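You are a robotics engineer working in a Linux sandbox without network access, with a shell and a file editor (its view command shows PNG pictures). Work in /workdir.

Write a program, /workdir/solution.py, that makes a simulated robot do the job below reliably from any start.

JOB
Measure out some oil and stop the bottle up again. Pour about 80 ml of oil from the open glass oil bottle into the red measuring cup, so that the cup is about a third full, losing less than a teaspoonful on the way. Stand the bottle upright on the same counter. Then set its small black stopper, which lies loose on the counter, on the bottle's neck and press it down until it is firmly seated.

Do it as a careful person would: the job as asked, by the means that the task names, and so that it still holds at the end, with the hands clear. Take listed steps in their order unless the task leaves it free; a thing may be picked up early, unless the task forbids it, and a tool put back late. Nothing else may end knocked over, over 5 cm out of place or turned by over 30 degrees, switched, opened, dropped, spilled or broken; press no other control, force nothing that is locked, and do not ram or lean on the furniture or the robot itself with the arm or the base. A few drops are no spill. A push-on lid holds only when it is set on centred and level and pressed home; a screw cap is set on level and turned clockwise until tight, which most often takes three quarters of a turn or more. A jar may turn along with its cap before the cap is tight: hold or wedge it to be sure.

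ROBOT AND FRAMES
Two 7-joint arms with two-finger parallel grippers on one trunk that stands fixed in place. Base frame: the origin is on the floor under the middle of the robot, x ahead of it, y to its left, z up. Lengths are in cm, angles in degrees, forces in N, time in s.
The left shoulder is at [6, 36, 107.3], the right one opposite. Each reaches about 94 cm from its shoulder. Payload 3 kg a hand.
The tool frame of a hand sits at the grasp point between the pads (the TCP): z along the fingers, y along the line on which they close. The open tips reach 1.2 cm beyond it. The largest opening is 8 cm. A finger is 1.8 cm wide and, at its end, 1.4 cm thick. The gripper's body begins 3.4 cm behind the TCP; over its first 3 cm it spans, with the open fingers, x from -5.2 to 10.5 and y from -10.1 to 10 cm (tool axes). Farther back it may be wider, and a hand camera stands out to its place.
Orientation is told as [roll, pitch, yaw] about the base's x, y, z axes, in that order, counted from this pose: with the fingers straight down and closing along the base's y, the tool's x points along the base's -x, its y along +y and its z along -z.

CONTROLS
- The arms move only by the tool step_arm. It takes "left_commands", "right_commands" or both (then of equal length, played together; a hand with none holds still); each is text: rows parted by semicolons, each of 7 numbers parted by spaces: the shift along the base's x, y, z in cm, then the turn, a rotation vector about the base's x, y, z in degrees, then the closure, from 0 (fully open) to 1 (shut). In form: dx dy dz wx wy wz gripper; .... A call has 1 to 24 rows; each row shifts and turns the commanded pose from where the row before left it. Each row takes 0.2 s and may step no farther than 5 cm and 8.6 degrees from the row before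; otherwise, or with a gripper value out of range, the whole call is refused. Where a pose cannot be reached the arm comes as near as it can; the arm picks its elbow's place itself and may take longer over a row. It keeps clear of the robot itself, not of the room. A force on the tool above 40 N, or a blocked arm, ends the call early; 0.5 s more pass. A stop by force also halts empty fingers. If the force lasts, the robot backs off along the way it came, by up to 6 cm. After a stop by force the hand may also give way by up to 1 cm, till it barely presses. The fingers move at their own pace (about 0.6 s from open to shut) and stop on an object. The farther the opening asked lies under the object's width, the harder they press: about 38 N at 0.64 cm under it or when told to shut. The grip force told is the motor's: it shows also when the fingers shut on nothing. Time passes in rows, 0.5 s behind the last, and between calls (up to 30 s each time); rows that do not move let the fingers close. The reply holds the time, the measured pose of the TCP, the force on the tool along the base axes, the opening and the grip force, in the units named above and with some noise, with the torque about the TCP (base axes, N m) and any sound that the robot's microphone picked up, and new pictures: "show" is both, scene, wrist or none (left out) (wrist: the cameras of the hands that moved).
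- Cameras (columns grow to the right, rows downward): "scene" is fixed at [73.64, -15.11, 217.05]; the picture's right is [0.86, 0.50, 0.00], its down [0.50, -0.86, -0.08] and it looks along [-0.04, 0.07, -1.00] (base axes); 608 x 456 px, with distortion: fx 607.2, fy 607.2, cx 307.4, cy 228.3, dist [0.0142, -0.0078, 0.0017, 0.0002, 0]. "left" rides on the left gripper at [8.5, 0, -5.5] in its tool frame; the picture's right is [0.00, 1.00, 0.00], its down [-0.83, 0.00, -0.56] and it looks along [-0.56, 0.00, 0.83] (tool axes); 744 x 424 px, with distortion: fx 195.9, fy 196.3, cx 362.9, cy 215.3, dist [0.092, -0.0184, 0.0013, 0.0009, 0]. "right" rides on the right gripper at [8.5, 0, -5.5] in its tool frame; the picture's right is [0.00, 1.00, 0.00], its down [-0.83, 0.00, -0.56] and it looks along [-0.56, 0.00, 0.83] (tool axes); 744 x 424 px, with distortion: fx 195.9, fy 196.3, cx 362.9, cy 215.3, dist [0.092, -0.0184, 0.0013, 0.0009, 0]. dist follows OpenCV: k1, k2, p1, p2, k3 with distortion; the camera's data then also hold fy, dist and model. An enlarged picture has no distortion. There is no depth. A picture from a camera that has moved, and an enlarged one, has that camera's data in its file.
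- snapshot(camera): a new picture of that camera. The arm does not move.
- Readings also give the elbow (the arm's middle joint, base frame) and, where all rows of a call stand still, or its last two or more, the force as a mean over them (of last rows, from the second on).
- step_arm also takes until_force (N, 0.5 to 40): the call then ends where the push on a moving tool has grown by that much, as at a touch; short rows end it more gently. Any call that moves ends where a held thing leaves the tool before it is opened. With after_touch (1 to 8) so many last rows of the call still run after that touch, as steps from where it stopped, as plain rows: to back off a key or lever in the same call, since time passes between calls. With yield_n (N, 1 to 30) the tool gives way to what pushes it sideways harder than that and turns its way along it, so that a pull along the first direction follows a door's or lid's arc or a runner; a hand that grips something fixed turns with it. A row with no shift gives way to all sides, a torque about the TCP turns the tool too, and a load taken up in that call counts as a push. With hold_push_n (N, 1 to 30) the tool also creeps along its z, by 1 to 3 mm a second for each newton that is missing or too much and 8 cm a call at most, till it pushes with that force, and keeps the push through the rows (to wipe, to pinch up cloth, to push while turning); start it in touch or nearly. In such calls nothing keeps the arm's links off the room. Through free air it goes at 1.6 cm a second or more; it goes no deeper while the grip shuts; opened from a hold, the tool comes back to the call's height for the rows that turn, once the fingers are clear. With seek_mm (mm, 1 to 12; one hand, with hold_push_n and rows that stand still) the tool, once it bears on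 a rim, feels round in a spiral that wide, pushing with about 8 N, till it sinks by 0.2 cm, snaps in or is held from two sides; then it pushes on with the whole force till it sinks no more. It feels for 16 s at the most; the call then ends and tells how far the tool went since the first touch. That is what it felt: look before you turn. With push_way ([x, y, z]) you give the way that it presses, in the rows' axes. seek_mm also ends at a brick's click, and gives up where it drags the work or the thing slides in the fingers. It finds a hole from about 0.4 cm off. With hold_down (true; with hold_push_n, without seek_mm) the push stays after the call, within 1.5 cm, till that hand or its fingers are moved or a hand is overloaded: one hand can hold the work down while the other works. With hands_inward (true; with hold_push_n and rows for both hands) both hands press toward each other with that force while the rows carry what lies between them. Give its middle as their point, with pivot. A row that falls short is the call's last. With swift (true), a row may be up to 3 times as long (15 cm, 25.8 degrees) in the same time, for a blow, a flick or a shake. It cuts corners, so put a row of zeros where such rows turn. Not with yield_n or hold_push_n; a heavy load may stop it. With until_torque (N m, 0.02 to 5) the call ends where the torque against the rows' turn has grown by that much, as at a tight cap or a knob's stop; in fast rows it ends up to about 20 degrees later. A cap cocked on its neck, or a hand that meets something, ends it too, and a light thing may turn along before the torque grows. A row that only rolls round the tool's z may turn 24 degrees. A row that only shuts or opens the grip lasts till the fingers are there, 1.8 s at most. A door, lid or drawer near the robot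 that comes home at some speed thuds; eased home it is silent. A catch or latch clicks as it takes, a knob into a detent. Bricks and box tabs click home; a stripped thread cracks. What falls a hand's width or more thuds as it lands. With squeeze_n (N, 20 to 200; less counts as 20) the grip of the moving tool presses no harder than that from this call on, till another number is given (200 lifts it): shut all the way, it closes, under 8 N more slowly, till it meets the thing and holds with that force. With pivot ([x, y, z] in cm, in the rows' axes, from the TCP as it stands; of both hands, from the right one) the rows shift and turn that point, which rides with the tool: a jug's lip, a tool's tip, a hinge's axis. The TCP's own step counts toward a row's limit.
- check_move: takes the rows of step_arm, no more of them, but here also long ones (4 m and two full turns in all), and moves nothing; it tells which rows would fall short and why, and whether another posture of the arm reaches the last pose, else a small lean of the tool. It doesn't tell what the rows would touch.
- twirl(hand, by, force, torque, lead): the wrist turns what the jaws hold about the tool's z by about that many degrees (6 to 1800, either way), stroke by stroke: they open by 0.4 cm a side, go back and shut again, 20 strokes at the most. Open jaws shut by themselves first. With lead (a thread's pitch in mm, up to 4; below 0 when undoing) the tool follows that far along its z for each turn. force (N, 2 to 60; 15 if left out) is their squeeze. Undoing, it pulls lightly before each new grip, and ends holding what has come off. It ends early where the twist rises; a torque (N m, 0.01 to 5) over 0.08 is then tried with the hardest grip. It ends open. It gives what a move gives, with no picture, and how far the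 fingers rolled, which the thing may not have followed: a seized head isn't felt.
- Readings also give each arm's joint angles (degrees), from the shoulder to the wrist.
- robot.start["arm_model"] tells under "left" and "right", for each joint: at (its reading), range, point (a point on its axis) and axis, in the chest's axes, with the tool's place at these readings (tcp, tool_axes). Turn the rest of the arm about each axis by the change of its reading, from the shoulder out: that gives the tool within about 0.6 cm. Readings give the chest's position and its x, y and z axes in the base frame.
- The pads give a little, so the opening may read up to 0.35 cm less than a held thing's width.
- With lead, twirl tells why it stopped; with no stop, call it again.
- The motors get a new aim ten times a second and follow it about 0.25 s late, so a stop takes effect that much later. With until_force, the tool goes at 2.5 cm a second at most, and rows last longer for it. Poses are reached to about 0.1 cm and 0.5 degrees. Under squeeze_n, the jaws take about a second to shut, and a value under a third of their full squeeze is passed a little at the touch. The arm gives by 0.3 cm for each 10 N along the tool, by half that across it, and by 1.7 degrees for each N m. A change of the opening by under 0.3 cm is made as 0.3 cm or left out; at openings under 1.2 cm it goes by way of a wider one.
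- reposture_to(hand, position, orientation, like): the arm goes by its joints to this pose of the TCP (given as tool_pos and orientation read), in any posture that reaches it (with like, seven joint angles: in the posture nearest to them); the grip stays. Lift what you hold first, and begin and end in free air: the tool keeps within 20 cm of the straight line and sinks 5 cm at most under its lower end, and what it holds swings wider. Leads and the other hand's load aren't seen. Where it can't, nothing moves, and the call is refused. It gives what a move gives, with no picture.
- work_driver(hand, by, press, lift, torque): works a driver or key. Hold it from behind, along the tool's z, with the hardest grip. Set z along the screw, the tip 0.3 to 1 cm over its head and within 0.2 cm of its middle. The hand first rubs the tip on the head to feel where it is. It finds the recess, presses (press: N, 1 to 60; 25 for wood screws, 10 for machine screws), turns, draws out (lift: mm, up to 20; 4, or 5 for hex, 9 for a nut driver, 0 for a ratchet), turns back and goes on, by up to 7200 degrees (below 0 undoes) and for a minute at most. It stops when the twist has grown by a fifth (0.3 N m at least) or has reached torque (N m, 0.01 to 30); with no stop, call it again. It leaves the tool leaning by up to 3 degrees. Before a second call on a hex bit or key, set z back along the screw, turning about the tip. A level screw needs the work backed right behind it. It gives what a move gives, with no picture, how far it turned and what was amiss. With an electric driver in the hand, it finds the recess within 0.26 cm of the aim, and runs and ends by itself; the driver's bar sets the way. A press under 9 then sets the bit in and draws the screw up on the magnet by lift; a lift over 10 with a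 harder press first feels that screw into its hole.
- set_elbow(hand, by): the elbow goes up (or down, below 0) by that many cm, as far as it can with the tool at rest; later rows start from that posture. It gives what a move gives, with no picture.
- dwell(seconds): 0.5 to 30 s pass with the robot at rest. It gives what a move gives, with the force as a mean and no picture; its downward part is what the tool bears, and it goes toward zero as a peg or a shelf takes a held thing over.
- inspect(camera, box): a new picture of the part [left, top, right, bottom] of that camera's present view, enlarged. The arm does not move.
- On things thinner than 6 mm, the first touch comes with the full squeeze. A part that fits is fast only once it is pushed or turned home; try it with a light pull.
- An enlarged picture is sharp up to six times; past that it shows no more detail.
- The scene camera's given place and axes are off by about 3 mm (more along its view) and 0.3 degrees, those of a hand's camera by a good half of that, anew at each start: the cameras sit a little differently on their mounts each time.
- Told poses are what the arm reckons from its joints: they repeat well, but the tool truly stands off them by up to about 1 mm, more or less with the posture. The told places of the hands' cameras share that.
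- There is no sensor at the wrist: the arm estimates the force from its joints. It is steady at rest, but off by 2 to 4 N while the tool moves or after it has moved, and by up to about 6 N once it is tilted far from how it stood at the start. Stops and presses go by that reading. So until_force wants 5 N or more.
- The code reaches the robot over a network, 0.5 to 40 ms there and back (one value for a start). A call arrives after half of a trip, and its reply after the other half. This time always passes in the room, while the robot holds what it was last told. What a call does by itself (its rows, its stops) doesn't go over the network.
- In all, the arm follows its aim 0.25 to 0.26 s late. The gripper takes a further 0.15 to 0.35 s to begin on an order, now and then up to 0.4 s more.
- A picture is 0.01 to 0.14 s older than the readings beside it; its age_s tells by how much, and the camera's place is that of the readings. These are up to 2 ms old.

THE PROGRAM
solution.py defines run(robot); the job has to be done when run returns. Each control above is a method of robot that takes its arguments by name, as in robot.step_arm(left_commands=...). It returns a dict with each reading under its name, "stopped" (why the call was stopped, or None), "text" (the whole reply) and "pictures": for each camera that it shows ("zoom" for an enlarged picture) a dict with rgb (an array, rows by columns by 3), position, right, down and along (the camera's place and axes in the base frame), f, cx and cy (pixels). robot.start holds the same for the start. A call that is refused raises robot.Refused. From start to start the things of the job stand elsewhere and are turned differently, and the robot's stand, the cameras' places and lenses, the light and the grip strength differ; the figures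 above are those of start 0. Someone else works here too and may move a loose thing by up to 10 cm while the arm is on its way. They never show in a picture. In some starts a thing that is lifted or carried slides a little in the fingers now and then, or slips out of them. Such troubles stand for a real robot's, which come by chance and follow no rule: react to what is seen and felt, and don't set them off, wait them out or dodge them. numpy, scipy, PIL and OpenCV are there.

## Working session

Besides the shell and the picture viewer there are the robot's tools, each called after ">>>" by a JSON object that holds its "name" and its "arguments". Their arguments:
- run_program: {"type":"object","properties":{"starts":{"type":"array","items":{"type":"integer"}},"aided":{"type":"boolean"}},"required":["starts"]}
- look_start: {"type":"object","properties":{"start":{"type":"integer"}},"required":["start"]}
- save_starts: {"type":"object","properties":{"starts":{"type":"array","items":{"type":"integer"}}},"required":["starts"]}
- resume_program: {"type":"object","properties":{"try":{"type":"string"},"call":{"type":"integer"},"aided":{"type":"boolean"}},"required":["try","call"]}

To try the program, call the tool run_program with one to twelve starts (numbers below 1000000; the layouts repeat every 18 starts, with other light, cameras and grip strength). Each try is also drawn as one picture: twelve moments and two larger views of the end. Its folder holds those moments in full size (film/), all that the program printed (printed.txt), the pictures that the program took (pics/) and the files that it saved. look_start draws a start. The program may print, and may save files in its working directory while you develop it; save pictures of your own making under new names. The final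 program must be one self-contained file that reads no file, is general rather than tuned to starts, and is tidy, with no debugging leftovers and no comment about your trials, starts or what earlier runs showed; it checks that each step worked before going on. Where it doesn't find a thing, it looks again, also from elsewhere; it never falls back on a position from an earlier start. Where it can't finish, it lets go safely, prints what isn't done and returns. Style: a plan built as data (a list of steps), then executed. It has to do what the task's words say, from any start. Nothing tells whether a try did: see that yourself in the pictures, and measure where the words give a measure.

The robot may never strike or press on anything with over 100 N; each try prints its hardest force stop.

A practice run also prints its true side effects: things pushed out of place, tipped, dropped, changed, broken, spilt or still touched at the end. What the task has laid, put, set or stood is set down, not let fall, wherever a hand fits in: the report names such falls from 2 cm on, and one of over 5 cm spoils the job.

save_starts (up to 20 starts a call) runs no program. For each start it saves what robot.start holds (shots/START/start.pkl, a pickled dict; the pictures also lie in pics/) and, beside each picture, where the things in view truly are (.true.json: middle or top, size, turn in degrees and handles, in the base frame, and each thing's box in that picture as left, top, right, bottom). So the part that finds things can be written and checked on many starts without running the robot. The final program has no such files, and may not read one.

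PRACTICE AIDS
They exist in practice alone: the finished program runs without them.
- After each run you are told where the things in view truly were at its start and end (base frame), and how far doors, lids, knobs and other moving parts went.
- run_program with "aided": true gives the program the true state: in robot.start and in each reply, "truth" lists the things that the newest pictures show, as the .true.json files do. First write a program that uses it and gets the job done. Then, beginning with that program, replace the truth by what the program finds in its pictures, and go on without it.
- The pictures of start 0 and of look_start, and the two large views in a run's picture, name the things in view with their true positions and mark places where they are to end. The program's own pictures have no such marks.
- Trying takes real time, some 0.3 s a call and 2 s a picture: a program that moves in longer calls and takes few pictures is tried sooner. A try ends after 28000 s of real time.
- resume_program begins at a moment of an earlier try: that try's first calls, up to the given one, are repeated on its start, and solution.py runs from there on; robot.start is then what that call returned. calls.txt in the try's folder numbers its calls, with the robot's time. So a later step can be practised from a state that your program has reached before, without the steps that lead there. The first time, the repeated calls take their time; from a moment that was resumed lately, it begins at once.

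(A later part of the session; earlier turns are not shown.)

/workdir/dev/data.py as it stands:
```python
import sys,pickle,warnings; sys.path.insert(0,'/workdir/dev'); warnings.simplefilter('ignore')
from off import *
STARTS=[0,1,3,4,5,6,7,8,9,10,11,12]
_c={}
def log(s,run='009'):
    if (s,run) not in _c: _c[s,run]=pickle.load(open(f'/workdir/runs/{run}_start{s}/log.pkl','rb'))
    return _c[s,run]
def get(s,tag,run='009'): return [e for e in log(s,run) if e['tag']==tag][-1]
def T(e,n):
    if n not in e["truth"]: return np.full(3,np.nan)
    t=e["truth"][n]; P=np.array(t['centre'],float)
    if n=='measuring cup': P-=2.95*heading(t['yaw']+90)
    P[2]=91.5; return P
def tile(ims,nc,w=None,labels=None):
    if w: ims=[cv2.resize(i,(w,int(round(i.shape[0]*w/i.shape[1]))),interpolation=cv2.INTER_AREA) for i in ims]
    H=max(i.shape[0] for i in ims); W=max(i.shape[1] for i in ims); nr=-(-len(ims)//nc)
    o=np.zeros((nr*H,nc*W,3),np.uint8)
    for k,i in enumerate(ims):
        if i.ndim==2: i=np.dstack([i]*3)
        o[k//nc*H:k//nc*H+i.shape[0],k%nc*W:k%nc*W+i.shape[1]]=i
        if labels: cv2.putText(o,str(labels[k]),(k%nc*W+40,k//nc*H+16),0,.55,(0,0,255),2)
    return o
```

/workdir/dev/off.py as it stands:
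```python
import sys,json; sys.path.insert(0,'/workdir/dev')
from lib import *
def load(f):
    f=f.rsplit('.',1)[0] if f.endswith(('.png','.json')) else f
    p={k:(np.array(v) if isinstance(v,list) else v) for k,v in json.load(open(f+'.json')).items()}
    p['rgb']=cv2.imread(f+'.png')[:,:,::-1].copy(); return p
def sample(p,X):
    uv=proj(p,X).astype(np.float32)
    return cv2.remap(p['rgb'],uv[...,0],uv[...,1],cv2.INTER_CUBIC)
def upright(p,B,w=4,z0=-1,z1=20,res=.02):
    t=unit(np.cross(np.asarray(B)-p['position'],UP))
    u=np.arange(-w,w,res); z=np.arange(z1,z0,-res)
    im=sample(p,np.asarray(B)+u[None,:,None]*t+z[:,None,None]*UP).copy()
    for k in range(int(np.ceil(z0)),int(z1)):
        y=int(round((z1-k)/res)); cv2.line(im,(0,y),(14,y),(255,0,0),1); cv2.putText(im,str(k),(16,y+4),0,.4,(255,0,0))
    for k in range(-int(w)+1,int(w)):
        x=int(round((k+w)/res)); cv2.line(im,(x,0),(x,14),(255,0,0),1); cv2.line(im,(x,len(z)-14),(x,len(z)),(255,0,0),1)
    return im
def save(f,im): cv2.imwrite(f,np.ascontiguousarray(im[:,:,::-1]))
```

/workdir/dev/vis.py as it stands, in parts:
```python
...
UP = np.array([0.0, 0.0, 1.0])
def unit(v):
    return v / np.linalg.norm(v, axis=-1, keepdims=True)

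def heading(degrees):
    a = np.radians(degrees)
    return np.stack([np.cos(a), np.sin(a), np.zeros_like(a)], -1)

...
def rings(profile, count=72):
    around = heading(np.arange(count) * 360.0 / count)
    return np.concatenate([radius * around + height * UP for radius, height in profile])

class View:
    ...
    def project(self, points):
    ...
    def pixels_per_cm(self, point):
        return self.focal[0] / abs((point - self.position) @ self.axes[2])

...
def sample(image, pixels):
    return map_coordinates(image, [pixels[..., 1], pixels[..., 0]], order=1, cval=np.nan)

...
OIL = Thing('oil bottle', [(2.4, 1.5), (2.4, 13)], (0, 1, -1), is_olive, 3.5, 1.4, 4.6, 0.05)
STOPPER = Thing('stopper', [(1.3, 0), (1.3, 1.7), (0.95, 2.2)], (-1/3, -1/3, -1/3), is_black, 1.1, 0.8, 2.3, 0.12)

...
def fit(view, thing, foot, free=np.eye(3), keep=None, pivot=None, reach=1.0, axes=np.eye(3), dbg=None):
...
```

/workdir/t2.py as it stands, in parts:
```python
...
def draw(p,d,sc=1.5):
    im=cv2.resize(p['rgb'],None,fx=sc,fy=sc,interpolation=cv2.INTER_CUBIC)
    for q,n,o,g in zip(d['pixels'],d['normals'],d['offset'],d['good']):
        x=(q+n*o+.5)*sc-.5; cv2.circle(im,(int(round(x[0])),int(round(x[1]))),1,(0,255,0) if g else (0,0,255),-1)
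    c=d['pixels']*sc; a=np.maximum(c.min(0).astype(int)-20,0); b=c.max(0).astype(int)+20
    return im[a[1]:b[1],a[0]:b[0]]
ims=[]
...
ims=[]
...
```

View /workdir/v/a.png

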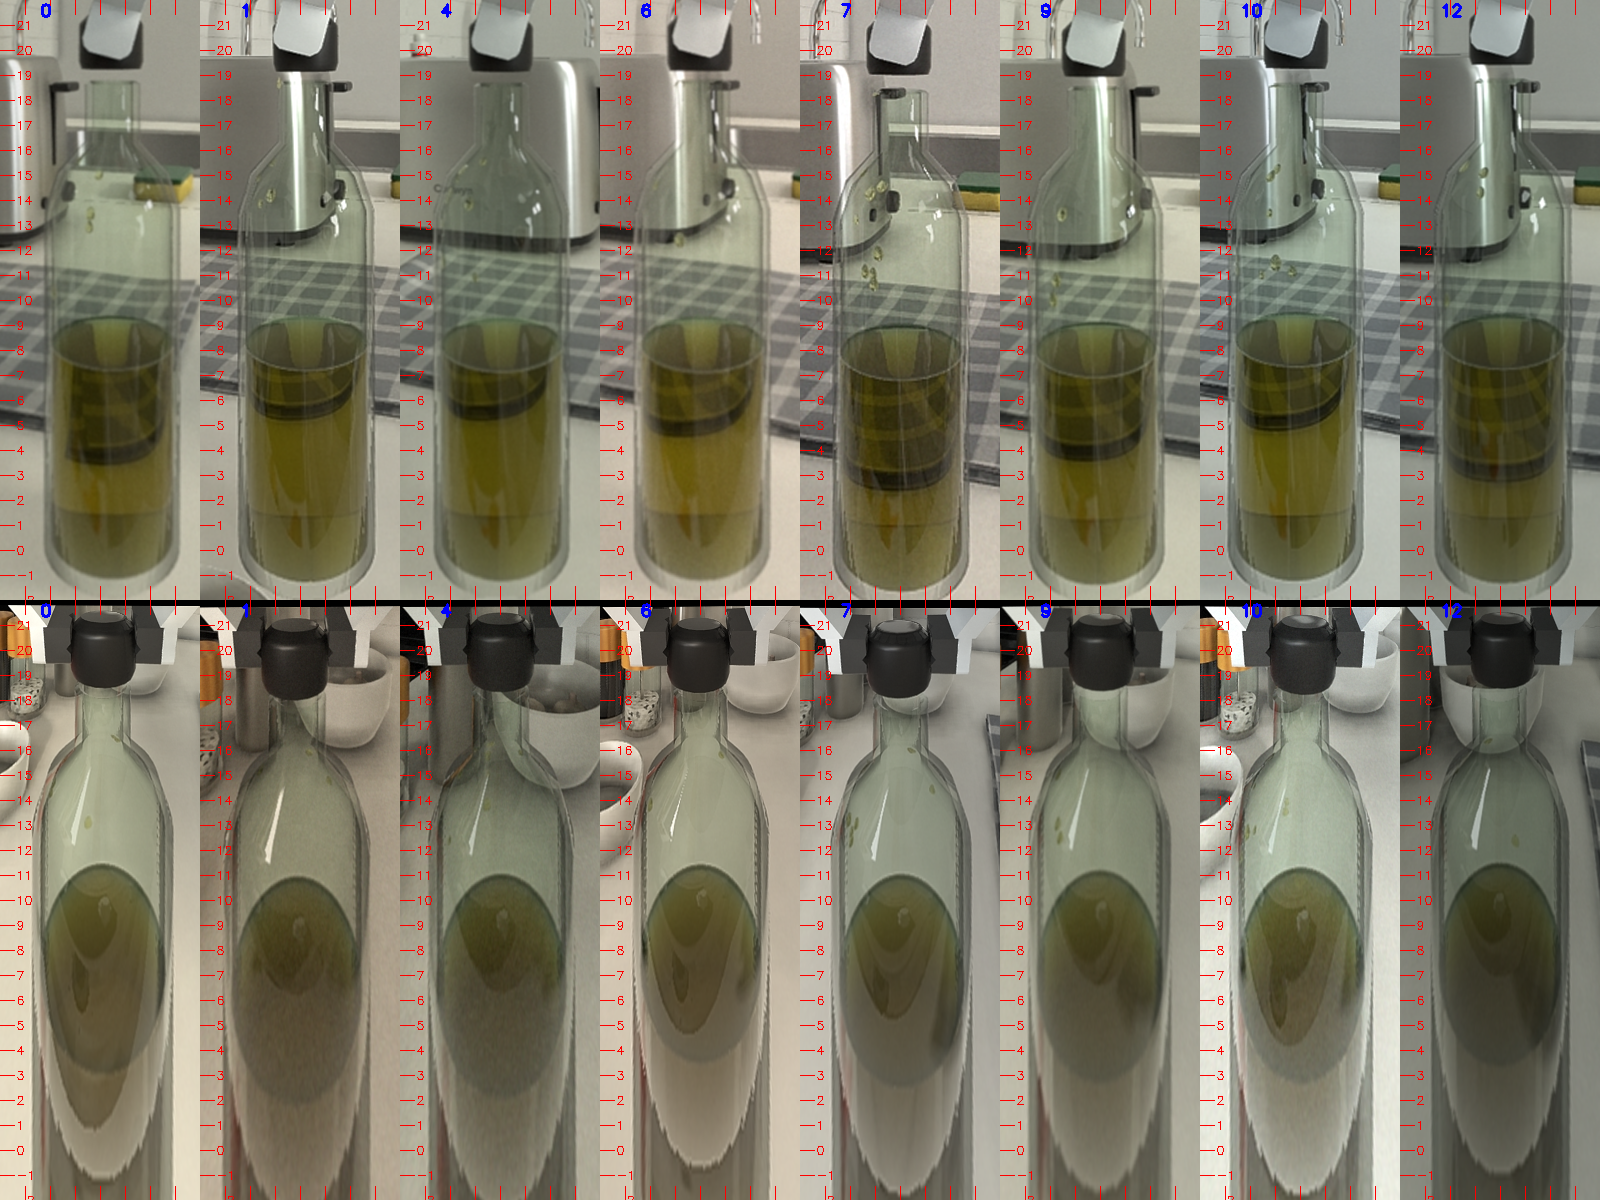

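View /workdir/v/b.png

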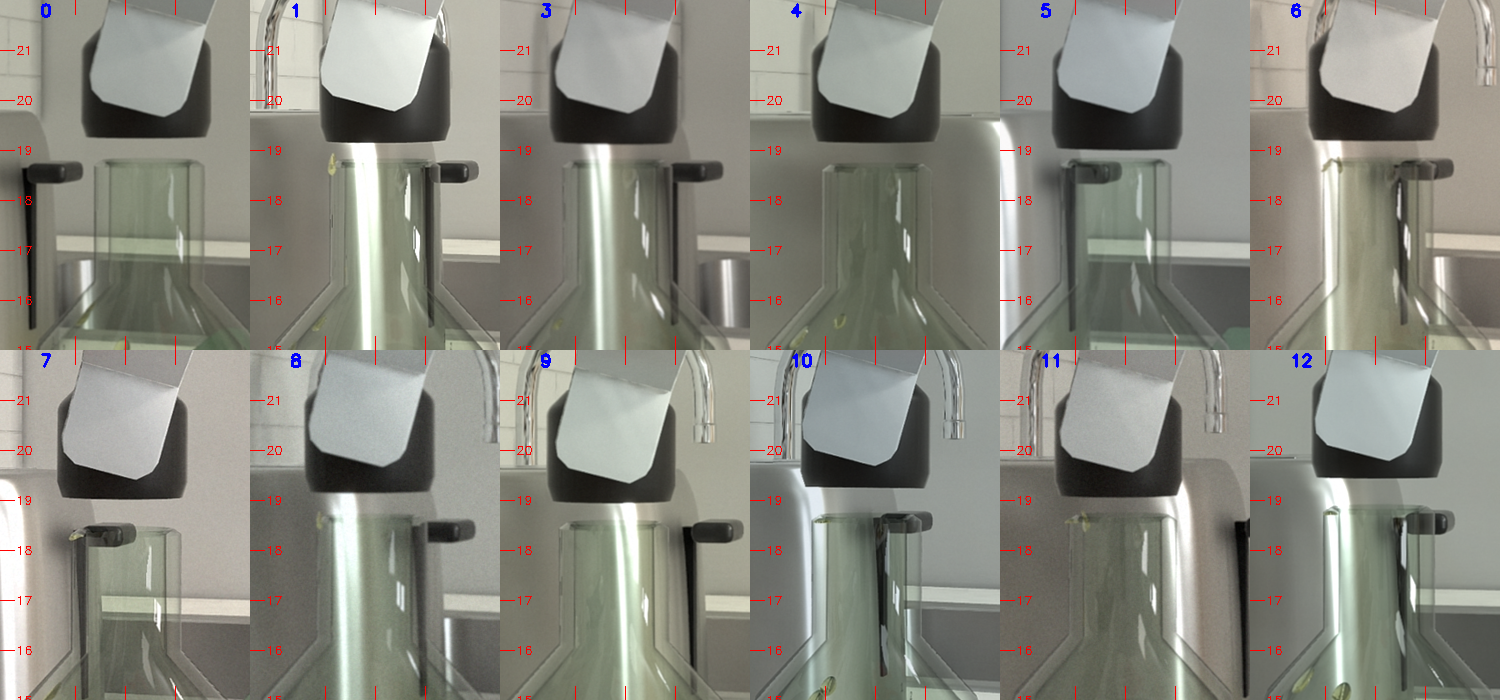

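```bash
cd /workdir; cat >> dev/vis.py <<'E'

from scipy.ndimage import gaussian_filter
GLASS = [(2.7, 0.5, 2.7, 13.2), (2.4, 0.8, 2.4, 13.0), (2.7, 13.3, 2.2, 14.9), (2.2, 14.9, 1.1, 16.1), (1.1, 16.2, 1.1, 18.4), (0.8, 16.2, 0.8, 18.4)]

def glass_lines(view, foot):
    """Points on the bottle's contour lines as this camera sees them, and the lines' directions."""
    toward = (view.position - foot) * [1, 1, 0]
    distance, height = np.linalg.norm(toward), view.position[2] - foot[2]
    toward, points, ways = toward / distance, [], []
    for r0, z0, r1, z1 in GLASS:
        cosine = (r0 + (r1 - r0) / (z1 - z0) * (height - z0)) / distance
        for sign in (-1, 1) if abs(cosine) < 0.9 else ():
            out = cosine * toward + sign * np.sqrt(1 - cosine ** 2) * np.cross(UP, toward)
            line = np.linspace(r0 * out + z0 * UP, r1 * out + z1 * UP, int(3 * (z1 - z0)))
            points.append(line)
            ways.append(np.gradient(line, axis=0))
    return np.concatenate(points), np.concatenate(ways)

def line_score(view, points, ways, shifts, blur=1.0):
    """For each shift: how well faint edges or thin lines in the picture run along the shifted lines."""
    grey = np.log(view.rgb.mean(2) + 0.1)
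    dx, dy, dxx, dxy, dyy = (sample(gaussian_filter(grey, blur, order=order), pixels) * blur ** sum(order)
                             for pixels in [view.project(points + shifts[:, None])]
                             for order in ((0, 1), (1, 0), (0, 2), (1, 1), (2, 0)))
    middle = points + shifts.mean(0)
    u, v = unit(view.project(middle + 0.01 * ways) - view.project(middle)).T
    across = np.hypot(dx * v - dy * u, 1.4 * (dxx * v * v - 2 * dxy * u * v + dyy * u * u))
    along = np.hypot(dx * u + dy * v, 1.4 * (dxx * u * u + 2 * dxy * u * v + dyy * v * v))
    return np.nan_to_num((across - along) / (across + along + 0.03)).mean(1)

def fit_bottle(view, foot, reach=1.5, depth=1.0):
    foot = np.array(foot, float)
    ahead = unit((foot - view.position) * [1, 1, 0])
    for span, steps in ((reach, 16), (0.15, 10)):
        points, ways = glass_lines(view, foot)
        u, d = np.meshgrid(np.linspace(-span, span, 2 * steps + 1), np.linspace(-1, 1, 15) * depth * max(span, 0.4) if depth else [0.0])
        shifts = u.reshape(-1, 1) * np.cross(UP, ahead) + d.reshape(-1, 1) * ahead
        score = line_score(view, foot + points, ways, shifts, max(1.0, 0.06 * view.pixels_per_cm(foot + 9 * UP)))
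        foot = foot + shifts[score.argmax()]
    return foot, score.max()

def oil_height(view, foot):
    ring = rings([(2.38, 0)])
    heights = np.arange(2.0, 14.0, 0.02)
    score = line_score(view, foot + ring, np.cross(UP, ring), heights[:, None] * UP)
    return heights[score.argmax()], score.max()
E
cat > t3.py <<'E'
import sys,time; sys.path.insert(0,'dev')
from data import *
import vis as V
rng=np.random.default_rng(0)
for tag in ['survey','pre16','pre7','in','stood','neckL','neckL2','neckR']:
    E=[];Q=[];L=[];t=time.time()
    for s in STARTS:
        e=get(s,tag); v=V.View(e['pic']); P=T(e,'oil bottle')
        a=unit((P-v.position)*[1,1,0])
        f,q=V.fit_bottle(v,P+rng.uniform(-.9,.9)*np.cross(UP,a)+(0 if 'neck' in tag else rng.uniform(-.9,.9)*a),depth=0 if 'neck' in tag else 1)
        E.append([(f-P)@a,(f-P)@np.cross(UP,a)]); Q.append(q); L.append(V.oil_height(v,f))
    E=np.array(E); print(tag,'mean',E.mean(0),'sd',E.std(0),'t %.2f'%((time.time()-t)/12),'\n  lat',E[:,1],'\n  dep',E[:,0],'\n  q  ',np.array(Q),'\n  L  ',np.array(L)[:,0],'\n  Lq ',np.array(L)[:,1])
E
python3 t3.py
```

```text
survey mean [0.07 0.01] sd [0.67 0.26] t 0.11 
  lat [-0.7  -0.13 -0.02 -0.01  0.17 -0.06  0.15  0.13  0.2   0.28 -0.17  0.28] 
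  dep [ 0.12 -0.72  0.32  0.51 -0.5   0.79 -0.56  0.49  0.67 -0.29  1.13 -1.12] 
  q   [0.56 0.44 0.41 0.46 0.42 0.44 0.38 0.38 0.38 0.43 0.3  0.35] 
  L   [12.16 12.72 11.94 11.84 12.54 11.72 12.1  11.5  11.46 12.26 11.62 12.88] 
  Lq  [0.43 0.41 0.28 0.42 0.37 0.29 0.49 0.32 0.43 0.38 0.39 0.23]
pre16 mean [ 0.17 -0.03] sd [0.33 0.14] t 0.09 
  lat [ 0.04 -0.1  -0.17  0.    0.09 -0.26  0.08  0.04 -0.15  0.05 -0.22  0.2 ] 
  dep [ 0.22 -0.5   0.01  0.09 -0.06  0.32  0.82  0.04  0.11 -0.06  0.46  0.58] 
  q   [0.62 0.62 0.65 0.57 0.64 0.62 0.61 0.55 0.58 0.64 0.6  0.58] 
  L   [11.88 12.16 11.9  12.14 11.9  11.62 11.88 11.6  11.94 12.   11.82 11.6 ] 
  Lq  [0.54 0.48 0.53 0.52 0.56 0.55 0.52 0.51 0.49 0.52 0.49 0.55]
pre7 mean [ 0.01 -0.03] sd [0.24 0.1 ] t 0.09 
  lat [ 0.03 -0.06 -0.13 -0.02 -0.04 -0.21  0.05  0.01 -0.11  0.09 -0.16  0.16] 
  dep [-0.14 -0.34 -0.15 -0.25 -0.15  0.11  0.59  0.19  0.12  0.14 -0.07  0.11] 
  q   [0.55 0.57 0.59 0.58 0.61 0.6  0.6  0.51 0.58 0.6  0.58 0.55] 
  L   [12.08 12.28 11.92 12.14 11.92 11.74 11.86 11.66 11.94 11.94 12.04 11.78] 
  Lq  [0.47 0.48 0.45 0.54 0.45 0.61 0.6  0.48 0.56 0.48 0.55 0.55]
in mean [ 0.18 -0.01] sd [0.28 0.14] t 0.10 
  lat [ 0.19 -0.11 -0.16 -0.03 -0.01 -0.15  0.02  0.   -0.09  0.2  -0.19  0.2 ] 
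  dep [ 0.29 -0.13  0.1  -0.17 -0.02  0.3   0.43  0.26 -0.01  0.91  0.1   0.15] 
  q   [0.43 0.39 0.47 0.42 0.46 0.4  0.39 0.39 0.4  0.4  0.44 0.39] 
  L   [11.8  12.06 11.8  12.08 11.88 11.52 11.86 11.5  11.9  11.48 11.82 11.72] 
  Lq  [0.4  0.49 0.58 0.44 0.59 0.58 0.55 0.55 0.52 0.34 0.52 0.57]
stood mean [ 0.11 -0.03] sd [0.34 0.13] t 0.10 
  lat [ 0.05 -0.21 -0.16  0.04  0.05 -0.19  0.08  0.01  0.02 -0.01 -0.24  0.22] 
  dep [-0.1  -0.22  0.1   0.13 -0.02 -0.35  0.88  0.17 -0.04 -0.12  0.61  0.33] 
  q   [0.58 0.58 0.62 0.59 0.61 0.57 0.56 0.52 0.56 0.62 0.59 0.54] 
  L   [8.28 8.46 8.54 8.34 8.56 8.2  8.1  8.12 8.24 8.6  8.08 7.92] 
  Lq  [0.59 0.44 0.6  0.56 0.59 0.63 0.59 0.5  0.4  0.59 0.58 0.47]
neckL mean [ 0.01 -0.02] sd [0.01 0.19] t 0.07 
  lat [-0.51 -0.23  0.06 -0.06  0.18 -0.06  0.04  0.04  0.14  0.24  0.03 -0.11] 
  dep [-0.   -0.    0.03  0.    0.01  0.01  0.02  0.01  0.02  0.01  0.    0.  ] 
  q   [0.47 0.53 0.41 0.41 0.49 0.45 0.48 0.42 0.44 0.51 0.38 0.51] 
  L   [8.38 8.4  8.76 8.34 8.66 8.32 8.04 8.46 8.1  8.52 8.62 8.44] 
  Lq  [0.5  0.54 0.43 0.5  0.53 0.48 0.56 0.5  0.54 0.53 0.54 0.6 ]
neckL2 mean [ 0.01 -0.17] sd [0.01 0.49] t 0.09 
  lat [-0.49 -0.19 -0.07 -1.66  0.23  0.15  0.01  0.05 -0.31  0.23  0.08 -0.06] 
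  dep [ 0.02  0.    0.   -0.01  0.01  0.    0.03  0.    0.   -0.    0.01  0.01] 
  q   [0.07 0.09 0.09 0.08 0.09 0.07 0.07 0.09 0.06 0.09 0.08 0.09] 
  L   [2. 2. 2. 2. 2. 2. 2. 2. 2. 2. 2. 2.] 
  Lq  [0. 0. 0. 0. 0. 0. 0. 0. 0. 0. 0. 0.]
neckR mean [0.03 0.02] sd [0.03 0.06] t 0.07 
  lat [-0.04  0.15  0.06  0.02 -0.09 -0.02  0.02  0.02  0.03 -0.02  0.12 -0.01] 
  dep [0.   0.05 0.08 0.03 0.   0.04 0.08 0.01 0.06 0.01 0.02 0.01] 
  q   [0.65 0.52 0.6  0.53 0.59 0.61 0.61 0.63 0.61 0.6  0.64 0.62] 
  L   [8.3  7.8  8.62 7.9  8.6  8.4  7.7  8.72 7.9  8.06 8.06 8.48] 
  Lq  [0.62 0.44 0.63 0.46 0.63 0.64 0.6  0.63 0.6  0.6  0.59 0.64]
```

```bash
cd /workdir; sed -i 's/\[(1.3, 0), (1.3, 1.7), (0.95, 2.2)\]/[(1.2, 0), (1.28, 0.25), (1.28, 1.72), (0.9, 2.2)]/' dev/vis.py; cat > t4.py <<'E'
import sys,time; sys.path.insert(0,'dev')
from data import *
import vis as V
from t2 import draw
E
sed -n '/^def draw/,/^    return/p' t2.py >> dev/data.py; cat > t4.py <<'E'
import sys,time; sys.path.insert(0,'dev')
from data import *
import vis as V
rng=np.random.default_rng(0); ims=[]
for tag,tagb in [('neckL','neckL'),('neckL2','neckL'),('neckR','neckR')]:
    R=[]
    for s in STARTS:
        e=get(s,tag); v=V.View(e['pic']); P=T(e,'oil bottle'); S=np.array(e['truth']['oil bottle stopper']['centre'])-1.1*UP
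        a=unit((P-v.position)*[1,1,0]); l=np.cross(UP,a); d={}
        f,q=V.fit_bottle(V.View(get(s,tagb)['pic']),P+rng.uniform(-.5,.5)*l,depth=0)
        g,A,qs=V.fit(v,V.STOPPER,S+rng.uniform(-.4,.4)*l+rng.uniform(-.4,.4)*UP,free=[l,UP],keep=lambda loc,rim:loc[:,2]<(.3 if tag=='neckR' else 1.3),pivot=None if tag=='neckR' else a,reach=.6,dbg=d)
        R.append([(g-f)@l,(S-P)@l,(np.array(e['read']['right_tool_pos'])-P)@l,(g-S)[2],np.degrees(np.arcsin(A[:,2]@l)),e['truth']['oil bottle stopper']['tilt'],qs])
        if s in (0,1,4,7): ims.append(draw(e['pic'],d,2))
    R=np.array(R); print(tag); 
    for n,r in zip(['meas','true','tcp','dz','tilt','ttilt','q'],R.T): print('  ',n.ljust(6),r)
    print('   err mean %.3f sd %.3f'%((R[:,0]-R[:,1]).mean(),(R[:,0]-R[:,1]).std()))
save('v/a.png',tile(ims,4))
for tag in ['survey','stop24','stop7']:
  for free in (np.eye(3),np.eye(3)[:2]):
    E=[];Q=[]
    for s in STARTS:
        e=get(s,tag); v=V.View(e['pic']); P=T(e,'oil bottle stopper')
        f,_,q=V.fit(v,V.STOPPER,P+rng.uniform(-.6,.6,len(free))@free,free=free); E.append(f-P); Q.append(q)
    E=np.array(E); print(tag,'mean',E.mean(0),'sd',E.std(0),'max',abs(E).max(0),'q',np.array(Q))
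E
python3 t4.py
```

```text
neckL
   meas   [ 0.1   0.04  0.18  0.04 -0.03  0.1   0.04  0.06  0.15 -0.04  0.12  0.06]
   true   [ 0.   -0.1   0.13  0.09  0.    0.04  0.    0.    0.1  -0.03  0.1  -0.02]
   tcp    [ 0.02  0.03  0.04  0.02 -0.03 -0.01  0.03  0.01 -0.04  0.03  0.06  0.02]
   dz     [ 0.18  0.19  0.17  0.09  0.24  0.22 -0.23  0.09 -0.01  0.11  0.1   0.25]
   tilt   [ 0.16  0.5  -0.94 -0.28 -0.55 -0.31 -0.29  0.42 -0.02 -0.6  -0.05 -0.06]
   ttilt  [0. 1. 1. 0. 1. 1. 0. 0. 0. 2. 0. 0.]
   q      [1.   0.97 0.97 0.99 1.   1.   1.   1.   1.   1.   0.82 0.96]
   err mean 0.043 sd 0.050
neckL2
   meas   [ 0.95  0.03  0.19  0.04 -0.02  0.09  0.03  0.07  0.16 -0.02  0.11  0.08]
   true   [ 0.    0.    0.13  0.09  0.    0.04  0.    0.    0.1  -0.03  0.1  -0.02]
   tcp    [ 0.02  0.03  0.04  0.02 -0.03 -0.01  0.03  0.01 -0.04  0.03  0.06  0.02]
   dz     [ 0.19  0.2   0.17  0.1   0.26  0.23 -0.13  0.09 -0.    0.19  0.11  0.27]
   tilt   [-1.4   0.57 -0.58 -0.08 -0.52 -0.15 -0.33  0.3  -0.01 -0.54  0.08 -0.06]
   ttilt  [0. 1. 1. 0. 1. 1. 0. 0. 0. 2. 0. 0.]
   q      [0.49 1.   1.   1.   1.   1.   1.   1.   1.   1.   1.   1.  ]
   err mean 0.110 sd 0.257
neckR
   meas   [-0.07  0.07  0.09 -0.02  0.03  0.08  0.06 -0.02 -0.07 -0.09 -0.1  -0.1 ]
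   true   [-0.03  0.    0.05 -0.03  0.    0.09  0.    0.   -0.03 -0.09 -0.03 -0.1 ]
   tcp    [-0.03  0.1   0.    0.   -0.02  0.01  0.05 -0.04 -0.06 -0.05 -0.08  0.02]
   dz     [ 0.02 -0.26 -0.04 -0.13  0.01 -0.02 -0.39 -0.    0.   -0.14 -0.24 -0.04]
   tilt   [0. 0. 0. 0. 0. 0. 0. 0. 0. 0. 0. 0.]
   ttilt  [0. 1. 1. 0. 1. 1. 0. 0. 0. 2. 0. 0.]
   q      [1.   1.   1.   0.97 1.   1.   0.93 1.   1.   1.   0.63 0.85]
   err mean 0.003 sd 0.042
survey mean [-0.11 -0.64 -0.96] sd [0.23 0.34 0.39] max [0.53 1.3  1.61] q [0.87 0.9  0.91 0.92 0.89 0.92 0.9  0.91 0.93 0.88 0.92 0.92]
survey mean [-0.07 -0.    0.  ] sd [0.19 0.17 0.  ] max [0.52 0.35 0.  ] q [0.83 0.89 0.87 0.91 0.88 0.87 0.87 0.85 0.92 0.86 0.9  0.9 ]
stop24 mean [ 0.05 -0.04 -0.27] sd [0.23 0.08 0.13] max [0.38 0.17 0.58] q [0.86 0.78 0.76 0.86 0.82 0.82 0.82 0.84 0.82 0.83 0.84 0.83]
stop24 mean [-0.05 -0.02  0.  ] sd [0.22 0.06 0.  ] max [0.43 0.15 0.  ] q [0.84 0.78 0.74 0.83 0.82 0.78 0.77 0.81 0.81 0.79 0.79 0.79]
stop7 mean [ 0.03 -0.03 -0.11] sd [0.22 0.07 0.14] max [0.39 0.18 0.45] q [0.97 0.97 0.97 1.   0.98 0.98 0.98 0.99 1.   0.97 0.99 1.  ]
stop7 mean [-0.05 -0.    0.  ] sd [0.19 0.06 0.  ] max [0.41 0.11 0.  ] q [0.94 0.97 0.95 0.97 0.98 0.93 0.52 0.88 1.   0.95 1.   1.  ]
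```

View /workdir/v/a.png

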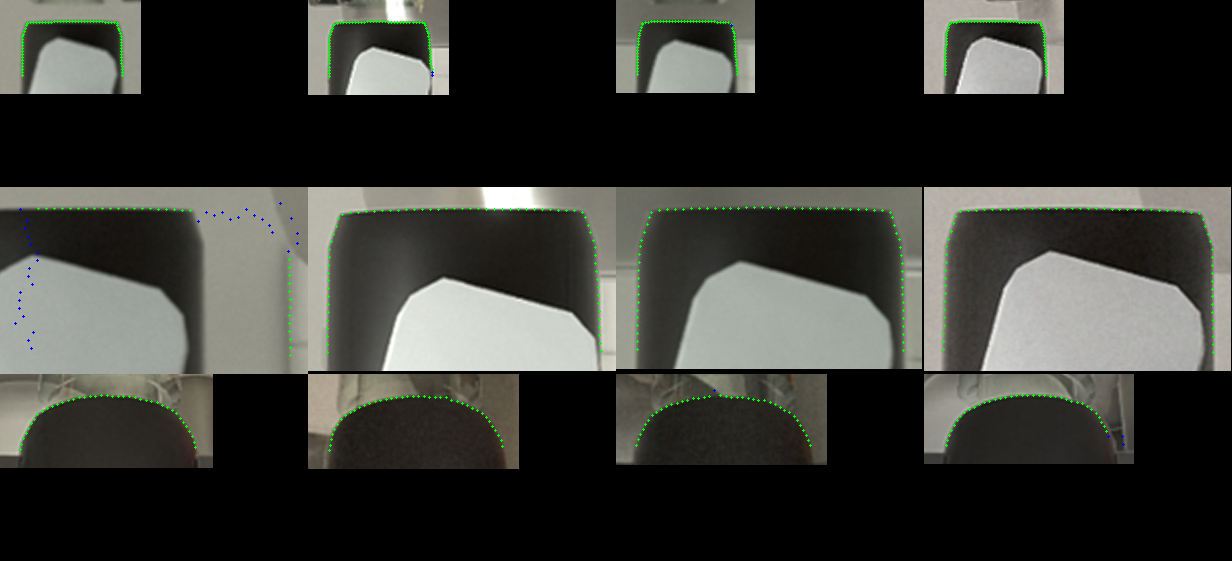

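```bash
cd /workdir; cat > t5.py <<'E'
import sys,time; sys.path.insert(0,'dev')
from data import *
import vis as V
ims=[];lab=[]
tags=['cup','pour84','pour86','pour88','pour89','done']
for s in [0,1,4,7,8,12]:
    e=get(s,'cup'); v=V.View(e['pic']); C,_,q=V.fit(v,V.CUP,T(e,'measuring cup'))
    far=np.degrees(np.arctan2(*(C-v.position)[1::-1]))
    z=np.arange(5.4,-.4,-.025)[:,None,None]; ph=far+np.arange(75,-75,-.5)[None,:]
    X=C+(3.9+.06*z)*V.heading(ph)+z*UP
    for t in tags:
        im=sample(get(s,t)['pic'],X).astype(float); im=np.clip(im*[1.5,3,3],0,255).astype(np.uint8)
        for k in range(0,6): y=int(round((5.4-k)/.025)); cv2.line(im,(0,y),(10,y),(0,255,255),1); cv2.line(im,(145,y),(155,y),(0,255,255),1)
        ims.append(im); lab.append(f'{s} {t}')
save('v/a.png',tile(ims,6,None,lab))
E
python3 t5.py
```

```text
(no output)
```

View /workdir/v/a.png

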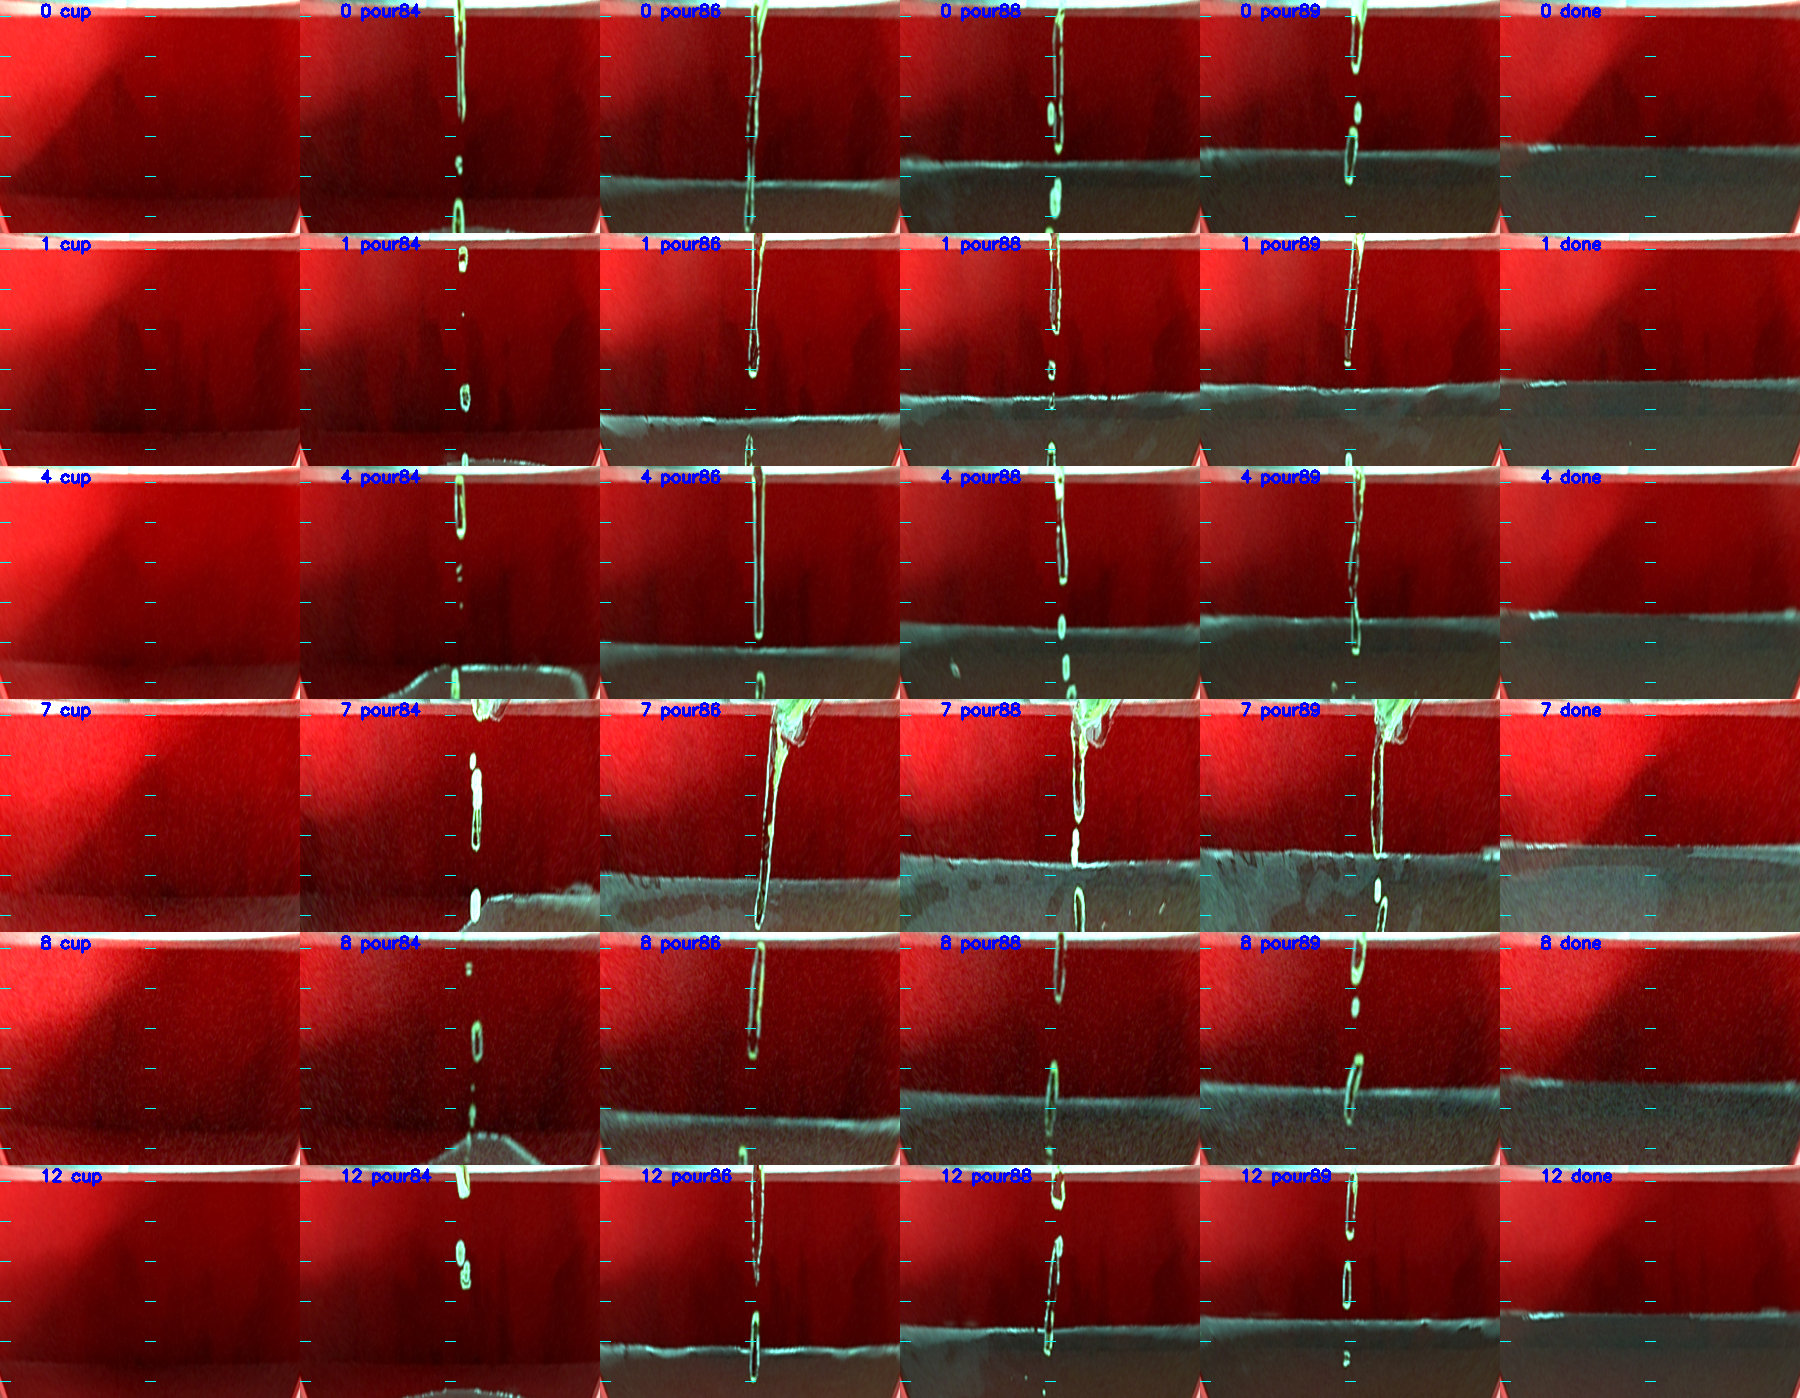

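```bash
cd /workdir; cat >> dev/vis.py <<'E'

def cup_level(view, cup):
    away = (cup - view.position)
    angles = np.degrees(np.arctan2(away[1], away[0])) + np.arange(-50, 50.1, 1.0)
    heights = np.arange(0.0, 4.4, 0.01)
    z = heights[:, None, None]
    wall = sample(view.rgb[..., 1:].mean(2), view.project(cup + (4.0 + 0.05 * z) * heading(angles) + z * UP))
    profile = np.nanmedian(wall, axis=1)
    fall = -gaussian_filter1d(profile, 4, order=1) * 10
    k = fall.argmax()
    return heights[k], fall[k], profile
E
cat > dev/blevel.py <<'E'
import numpy as np, vis as V
from scipy.optimize import minimize
from scipy.ndimage import gaussian_filter
def blevel(pic,P):
    """offline: bottle level from the meniscus ring, as height under the mouth"""
    v=V.View(pic); f,q=V.fit_bottle(v,P,reach=.8)
    a=V.unit((f-v.position)*[1,1,0]); f=f-((f-P)@a)*a
    ring=V.rings([(2.38,0)]); hs=np.arange(1.5,14.5,.01)
    L=hs[V.line_score(v,f+ring,np.cross(V.UP,ring),hs[:,None]*V.UP).argmax()]
    m=V.rings([(.95,0)]); m=m[np.abs(m@a)>.6]; hs=np.arange(17.8,19.2,.01)
    M=hs[V.line_score(v,f+m,np.cross(V.UP,m),hs[:,None]*V.UP).argmax()]
    return L,M
E
cat > t6.py <<'E'
import sys,time; sys.path.insert(0,'dev')
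from data import *
import vis as V
from blevel import blevel
tags=['cup','pour82','pour84','pour86','pour87','pour88','pour89','done']
R=[]
for s in STARTS:
    e=get(s,'cup'); v=V.View(e['pic']); C,_,q=V.fit(v,V.CUP,T(e,'measuring cup'))
    r=np.array([V.cup_level(V.View(get(s,t)['pic']),C)[:2] for t in tags])
    (L0,M0),(L1,M1)=[blevel(get(s,t)['pic'],T(get(s,t),'oil bottle')) for t in('pre16','stood')]
    print(s,r[:,0],r[:,1],'L %.2f %.2f M %.2f %.2f fill %.2f ml %.1f'%(L0,L1,M0,M1,L0-M0+18.5,(L0-L1)*18.1)); R.append([r[-1,0],(L0-L1)*18.1])
R=np.array(R); print(np.polyfit(R[:,0],R[:,1],1)); d=R[:,1]-51.5*(R[:,0]-.3); print(d,d.mean(),d.std())
E
python3 t6.py
```

```text
0 [0.32 0.32 0.32 0.81 1.   1.28 1.57 1.67] [0.01 0.01 0.01 0.16 0.18 0.17 0.14 0.1 ] L 11.93 8.24 M 18.75 18.72 fill 11.68 ml 66.8
1 [0.32 0.32 0.33 0.71 0.96 1.25 1.46 1.64] [0.01 0.01 0.01 0.28 0.24 0.28 0.24 0.13] L 12.07 8.39 M 19.01 19.06 fill 11.56 ml 66.6
3 [0.32 0.29 0.05 0.7  0.97 1.18 1.43 1.58] [0.01 0.01 0.04 0.14 0.16 0.17 0.2  0.1 ] L 11.89 8.59 M 18.81 18.83 fill 11.58 ml 59.7
4 [0.29 0.29 0.3  0.79 1.05 1.29 1.54 1.65] [0.01 0.01 0.13 0.16 0.16 0.15 0.15 0.1 ] L 12.15 8.41 M 18.87 19.19 fill 11.78 ml 67.7
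5 [0.31 0.32 0.33 0.69 0.96 1.2  1.4  1.56] [0.01 0.01 0.01 0.13 0.13 0.14 0.24 0.09] L 11.88 8.56 M 18.84 18.84 fill 11.54 ml 60.1
6 [0.32 0.32 0.28 0.81 1.08 1.31 1.57 1.69] [0.01 0.01 0.09 0.14 0.15 0.15 0.14 0.11] L 11.66 8.01 M 19.02 18.71 fill 11.14 ml 66.1
7 [0.32 0.32 0.35 0.8  0.97 1.24 1.46 1.64] [0.02 0.02 0.01 0.15 0.24 0.22 0.18 0.12] L 12.03 8.52 M 19.12 18.67 fill 11.41 ml 63.5
8 [0.28 0.3  0.3  0.7  0.96 1.2  1.43 1.56] [0.01 0.01 0.01 0.14 0.15 0.15 0.18 0.08] L 11.61 8.20 M 18.24 18.23 fill 11.87 ml 61.7
9 [0.31 0.31 0.34 0.79 1.05 1.29 1.56 1.67] [0.01 0.01 0.01 0.17 0.16 0.16 0.16 0.11] L 11.97 8.23 M 19.18 18.99 fill 11.29 ml 67.7
10 [0.3  0.31 0.31 0.68 0.96 1.19 1.42 1.59] [0.01 0.01 0.01 0.21 0.23 0.25 0.19 0.1 ] L 11.99 8.52 M 18.77 18.80 fill 11.72 ml 62.8
11 [0.34 0.33 0.33 0.71 1.03 1.29 1.47 1.66] [0.01 0.01 0.01 0.2  0.18 0.17 0.19 0.1 ] L 11.90 8.38 M 19.10 19.12 fill 11.30 ml 63.7
12 [0.31 0.31 0.32 0.75 1.03 1.27 1.45 1.63] [0.01 0.01 0.01 0.23 0.19 0.18 0.19 0.11] L 11.73 8.10 M 18.39 18.84 fill 11.84 ml 65.7
[ 52.83 -21.68]
[-3.77 -2.4  -6.19 -1.83 -4.8  -5.52 -5.48 -3.17 -2.86 -3.63 -6.33 -2.79] -4.063666666666605 1.4776145941648267
```

```bash
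cd /workdir; grep -h short runs/*/printed.txt | sort | uniq -c | head; grep -h -E "snap|force" runs/009_start0/printed.txt | head -3; head -c 1500 runs/009_start0/calls.txt; ls runs/009_start0; python3 - <<'E'
import numpy as np,pickle
st=pickle.load(open('shots/0/start.pkl','rb')); print(list(st.keys())); print({k:(v if k!='rgb' else v.shape) for k,v in st['pictures']['left'].items()})
z,x=np.meshgrid(np.arange(.35,18.5,.1),np.arange(-2.35,2.4,.1))
w=2*np.sqrt(np.maximum(np.interp(z,[13.2,14.8,16.1],[2.4,1.9,.8])**2-x**2,0))*.01
for t in range(50,112,4):
    a=np.radians(t); print(t,round((w*((z-18.5)*np.cos(a)<(x-.8)*np.sin(a))).sum()),end=' | ')
print((w*(z<11.8)).sum(),w.sum())
E
cat kin.py | head -60
```

```text
      1   short left 0.91 2.3 None
      1   short left 1.34 3.8 None
      1   short left 1.5 7.3 None
      1   short left 11.03 25.9 None
      1   short left 2.49 3.8 None
      1   short left 3.27 14.3 None
      1   short left 3.61 18.4 None
      1   short left 5.87 7.7 None
      1   short left 9.4 22.4 None
      1   short right 0.3 0.2 None
  short right 1.43 0.3 stopped in row 11 (right hand): the force on the tool changed by as much as was asked; the commanded pose now lies on the row's line, as far along as the tool got
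snap right t 91.1 p [74.15, -15.13, 111.8] q [6.0, 19.9, 13.0, 89.9, -5.7, 55.2, 3.4] F [-1.5, 0.2, 1.5] T [-0.13, -0.2, 0.01] open 2.42 37.1 stopped in row 17 (right hand): the force on the tool changed by as much as was asked; the commanded pose now lies on the row's line, as far along as the tool got
1 2.5 s step_arm
2 2.5 s inspect
3 4.1 s step_arm
4 5.0 s step_arm
5 8.6 s reposture_to
6 11.1 s step_arm
7 11.2 s inspect
8 12.3 s step_arm
9 12.3 s inspect
10 13.6 s step_arm
11 13.6 s snapshot
12 15.3 s step_arm
13 17.0 s step_arm
14 17.0 s snapshot
15 17.1 s inspect
16 17.8 s step_arm
17 22.9 s step_arm
18 22.9 s snapshot
19 22.9 s inspect
20 24.1 s step_arm
21 26.1 s dwell
22 26.1 s inspect
23 27.0 s step_arm
24 29.0 s dwell
25 29.0 s inspect
26 29.9 s step_arm
27 31.9 s dwell
28 31.9 s inspect
29 32.7 s step_arm
30 34.7 s dwell
31 34.7 s inspect
32 35.4 s step_arm
33 37.4 s dwell
34 37.4 s inspect
35 38.1 s step_arm
36 40.1 s dwell
37 40.1 s inspect
38 40.9 s step_arm
39 42.9 s dwell
40 42.9 s inspect
41 45.2 s step_arm
42 45.2 s inspect
43 49.0 s step_arm
44 49.0 s snapshot
45 50.3 s step_arm
46 53.0 s step_arm
47 54.6 s step_arm
48 56.1 s step_arm
49 57.7 s step_arm
50 59.2 s step_arm
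51 60.9 s step_arm
52 60.9 s inspect
53 62.7 s step_arm
54 64.2 s step_arm
55 65.9 s step_arm
56 69.5 s reposture_to
57 73.0 s step_arm
58 73.0 s inspect
59 75.5 s step_arm
60 75.5 s inspect
61 77.2 s step_arm
62 78.7 s step_arm
63 80.8 s step_arm
64 80.8 s snapshot
65 83.4 s step_arm
66 85.3 s step_arm
67 86.4 s step_arm
68 86.4 s inspect
69 86.4 s inspect
70 86.5 s inspect
71 87.2 s step_arm
72 91.1 s step_arm
73 91.2 s inspect
74 92.3 s step_arm
75 93.4 s step_arm
76 94.9 s step_arm
77 96.4 s step_arm
78 97.5 s step_arm
79 97.5 s inspect
calls.txt
film
film.png
log.pkl
pics
printed.txt
solution.py
['stopped', 'text', 'clock', 'left_tool_pos', 'left_orientation', 'left_force', 'left_ft_torque', 'left_opening', 'left_gripper_force', 'left_joint angles', 'left_elbow', 'right_tool_pos', 'right_orientation', 'right_force', 'right_ft_torque', 'right_opening', 'right_gripper_force', 'right_joint angles', 'right_elbow', 'chest position', 'chest axes', 'pictures', 'arm_model']
{'position': array([ 53.91,  16.74, 129.36]), 'right': array([ 2.3e-03,  1.0e+00, -5.0e-04]), 'down': array([ 0.8262, -0.0016,  0.5635]), 'along': array([ 0.5635, -0.0017, -0.8262]), 'f': 195.9, 'cx': 362.9, 'cy': 215.3, 'fy': 196.3, 'dist': array([ 0.092 , -0.0184,  0.0013,  0.0009,  0.    ]), 'model': 'radial', 'age_s': 0.046, 'rgb': (424, 744, 3)}
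50 268 | 54 267 | 58 266 | 62 264 | 66 259 | 70 252 | 74 240 | 78 220 | 82 181 | 86 129 | 90 76 | 94 31 | 98 8 | 102 2 | 106 0 | 110 0 | 208.29260159347436 269.69126164681325
import numpy as np,pickle
from scipy.spatial.transform import Rotation as Rot
S=pickle.load(open('/workdir/shots/0/start.pkl','rb'))
def rot(ax,deg):
    ax=np.asarray(ax,float); ax=ax/np.linalg.norm(ax); t=np.radians(deg)
    K=np.array([[0,-ax[2],ax[1]],[ax[2],0,-ax[0]],[-ax[1],ax[0],0]])
    return np.eye(3)+np.sin(t)*K+(1-np.cos(t))*K@K
class Arm:
    def __init__(s,h):
        m=S['arm_model'][h]; c=np.array(S['chest position'])
        s.at=np.array(m['at']); s.rng=np.array(m['range']); s.pt=np.array(m['point'])+c; s.ax=np.array(m['axis']); s.tcp=np.array(m['tcp'])+c; s.R0=np.array(m['tool_axes']).T
    def fk(s,q):
        R=np.eye(3); t=np.zeros(3); P=[];A=[]
        for i in range(7):
            P.append(R@s.pt[i]+t); A.append(R@s.ax[i])
            Ri=rot(s.ax[i],q[i]-s.at[i]); t=t+R@(s.pt[i]-Ri@s.pt[i]); R=R@Ri
        return R@s.tcp+t,R@s.R0,np.array(P),np.array(A)
    def ik(s,p,Rt,q0,n=150,center=0.0):
        q=np.array(q0,float); mid=s.rng.mean(1); half=(s.rng[:,1]-s.rng[:,0])/2
        for it in range(n):
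            x,R,P,A=s.fk(q)
            e=np.r_[(p-x)/30,Rot.from_matrix(Rt@R.T).as_rotvec()]
            J=np.vstack([np.cross(A,x-P).T/30,A.T])
            Ji=J.T@np.linalg.inv(J@J.T+1e-3*np.eye(6))
            dq=Ji@e
            if center and it<n-20:
                u=(q-mid)/half
                dq+=(np.eye(7)-np.linalg.pinv(J)@J)@(-center*u**7)
            m=np.abs(dq).max()
            if m>0.25: dq*=0.25/m
            q=np.clip(q+np.degrees(dq),s.rng[:,0],s.rng[:,1])
            if np.linalg.norm(e)<2e-4 and (not center or it>=n-20): break
        x,R,P,A=s.fk(q)
        return q,np.linalg.norm(p-x)+np.degrees(np.linalg.norm(Rot.from_matrix(Rt@R.T).as_rotvec()))/3
    def margin(s,q): return np.minimum(q-s.rng[:,0],s.rng[:,1]-q)
def side(yaw):
    z=np.array([np.cos(np.radians(yaw)),np.sin(np.radians(yaw)),0]); x=np.array([0,0,1.]); return np.c_[x,np.cross(z,x),z]
def pour(mu,beta,tilt):
    d=np.array([np.cos(np.radians(mu)),np.sin(np.radians(mu)),0])
    return rot(np.cross([0,0,1],d),tilt)@side(mu-90+beta)
```

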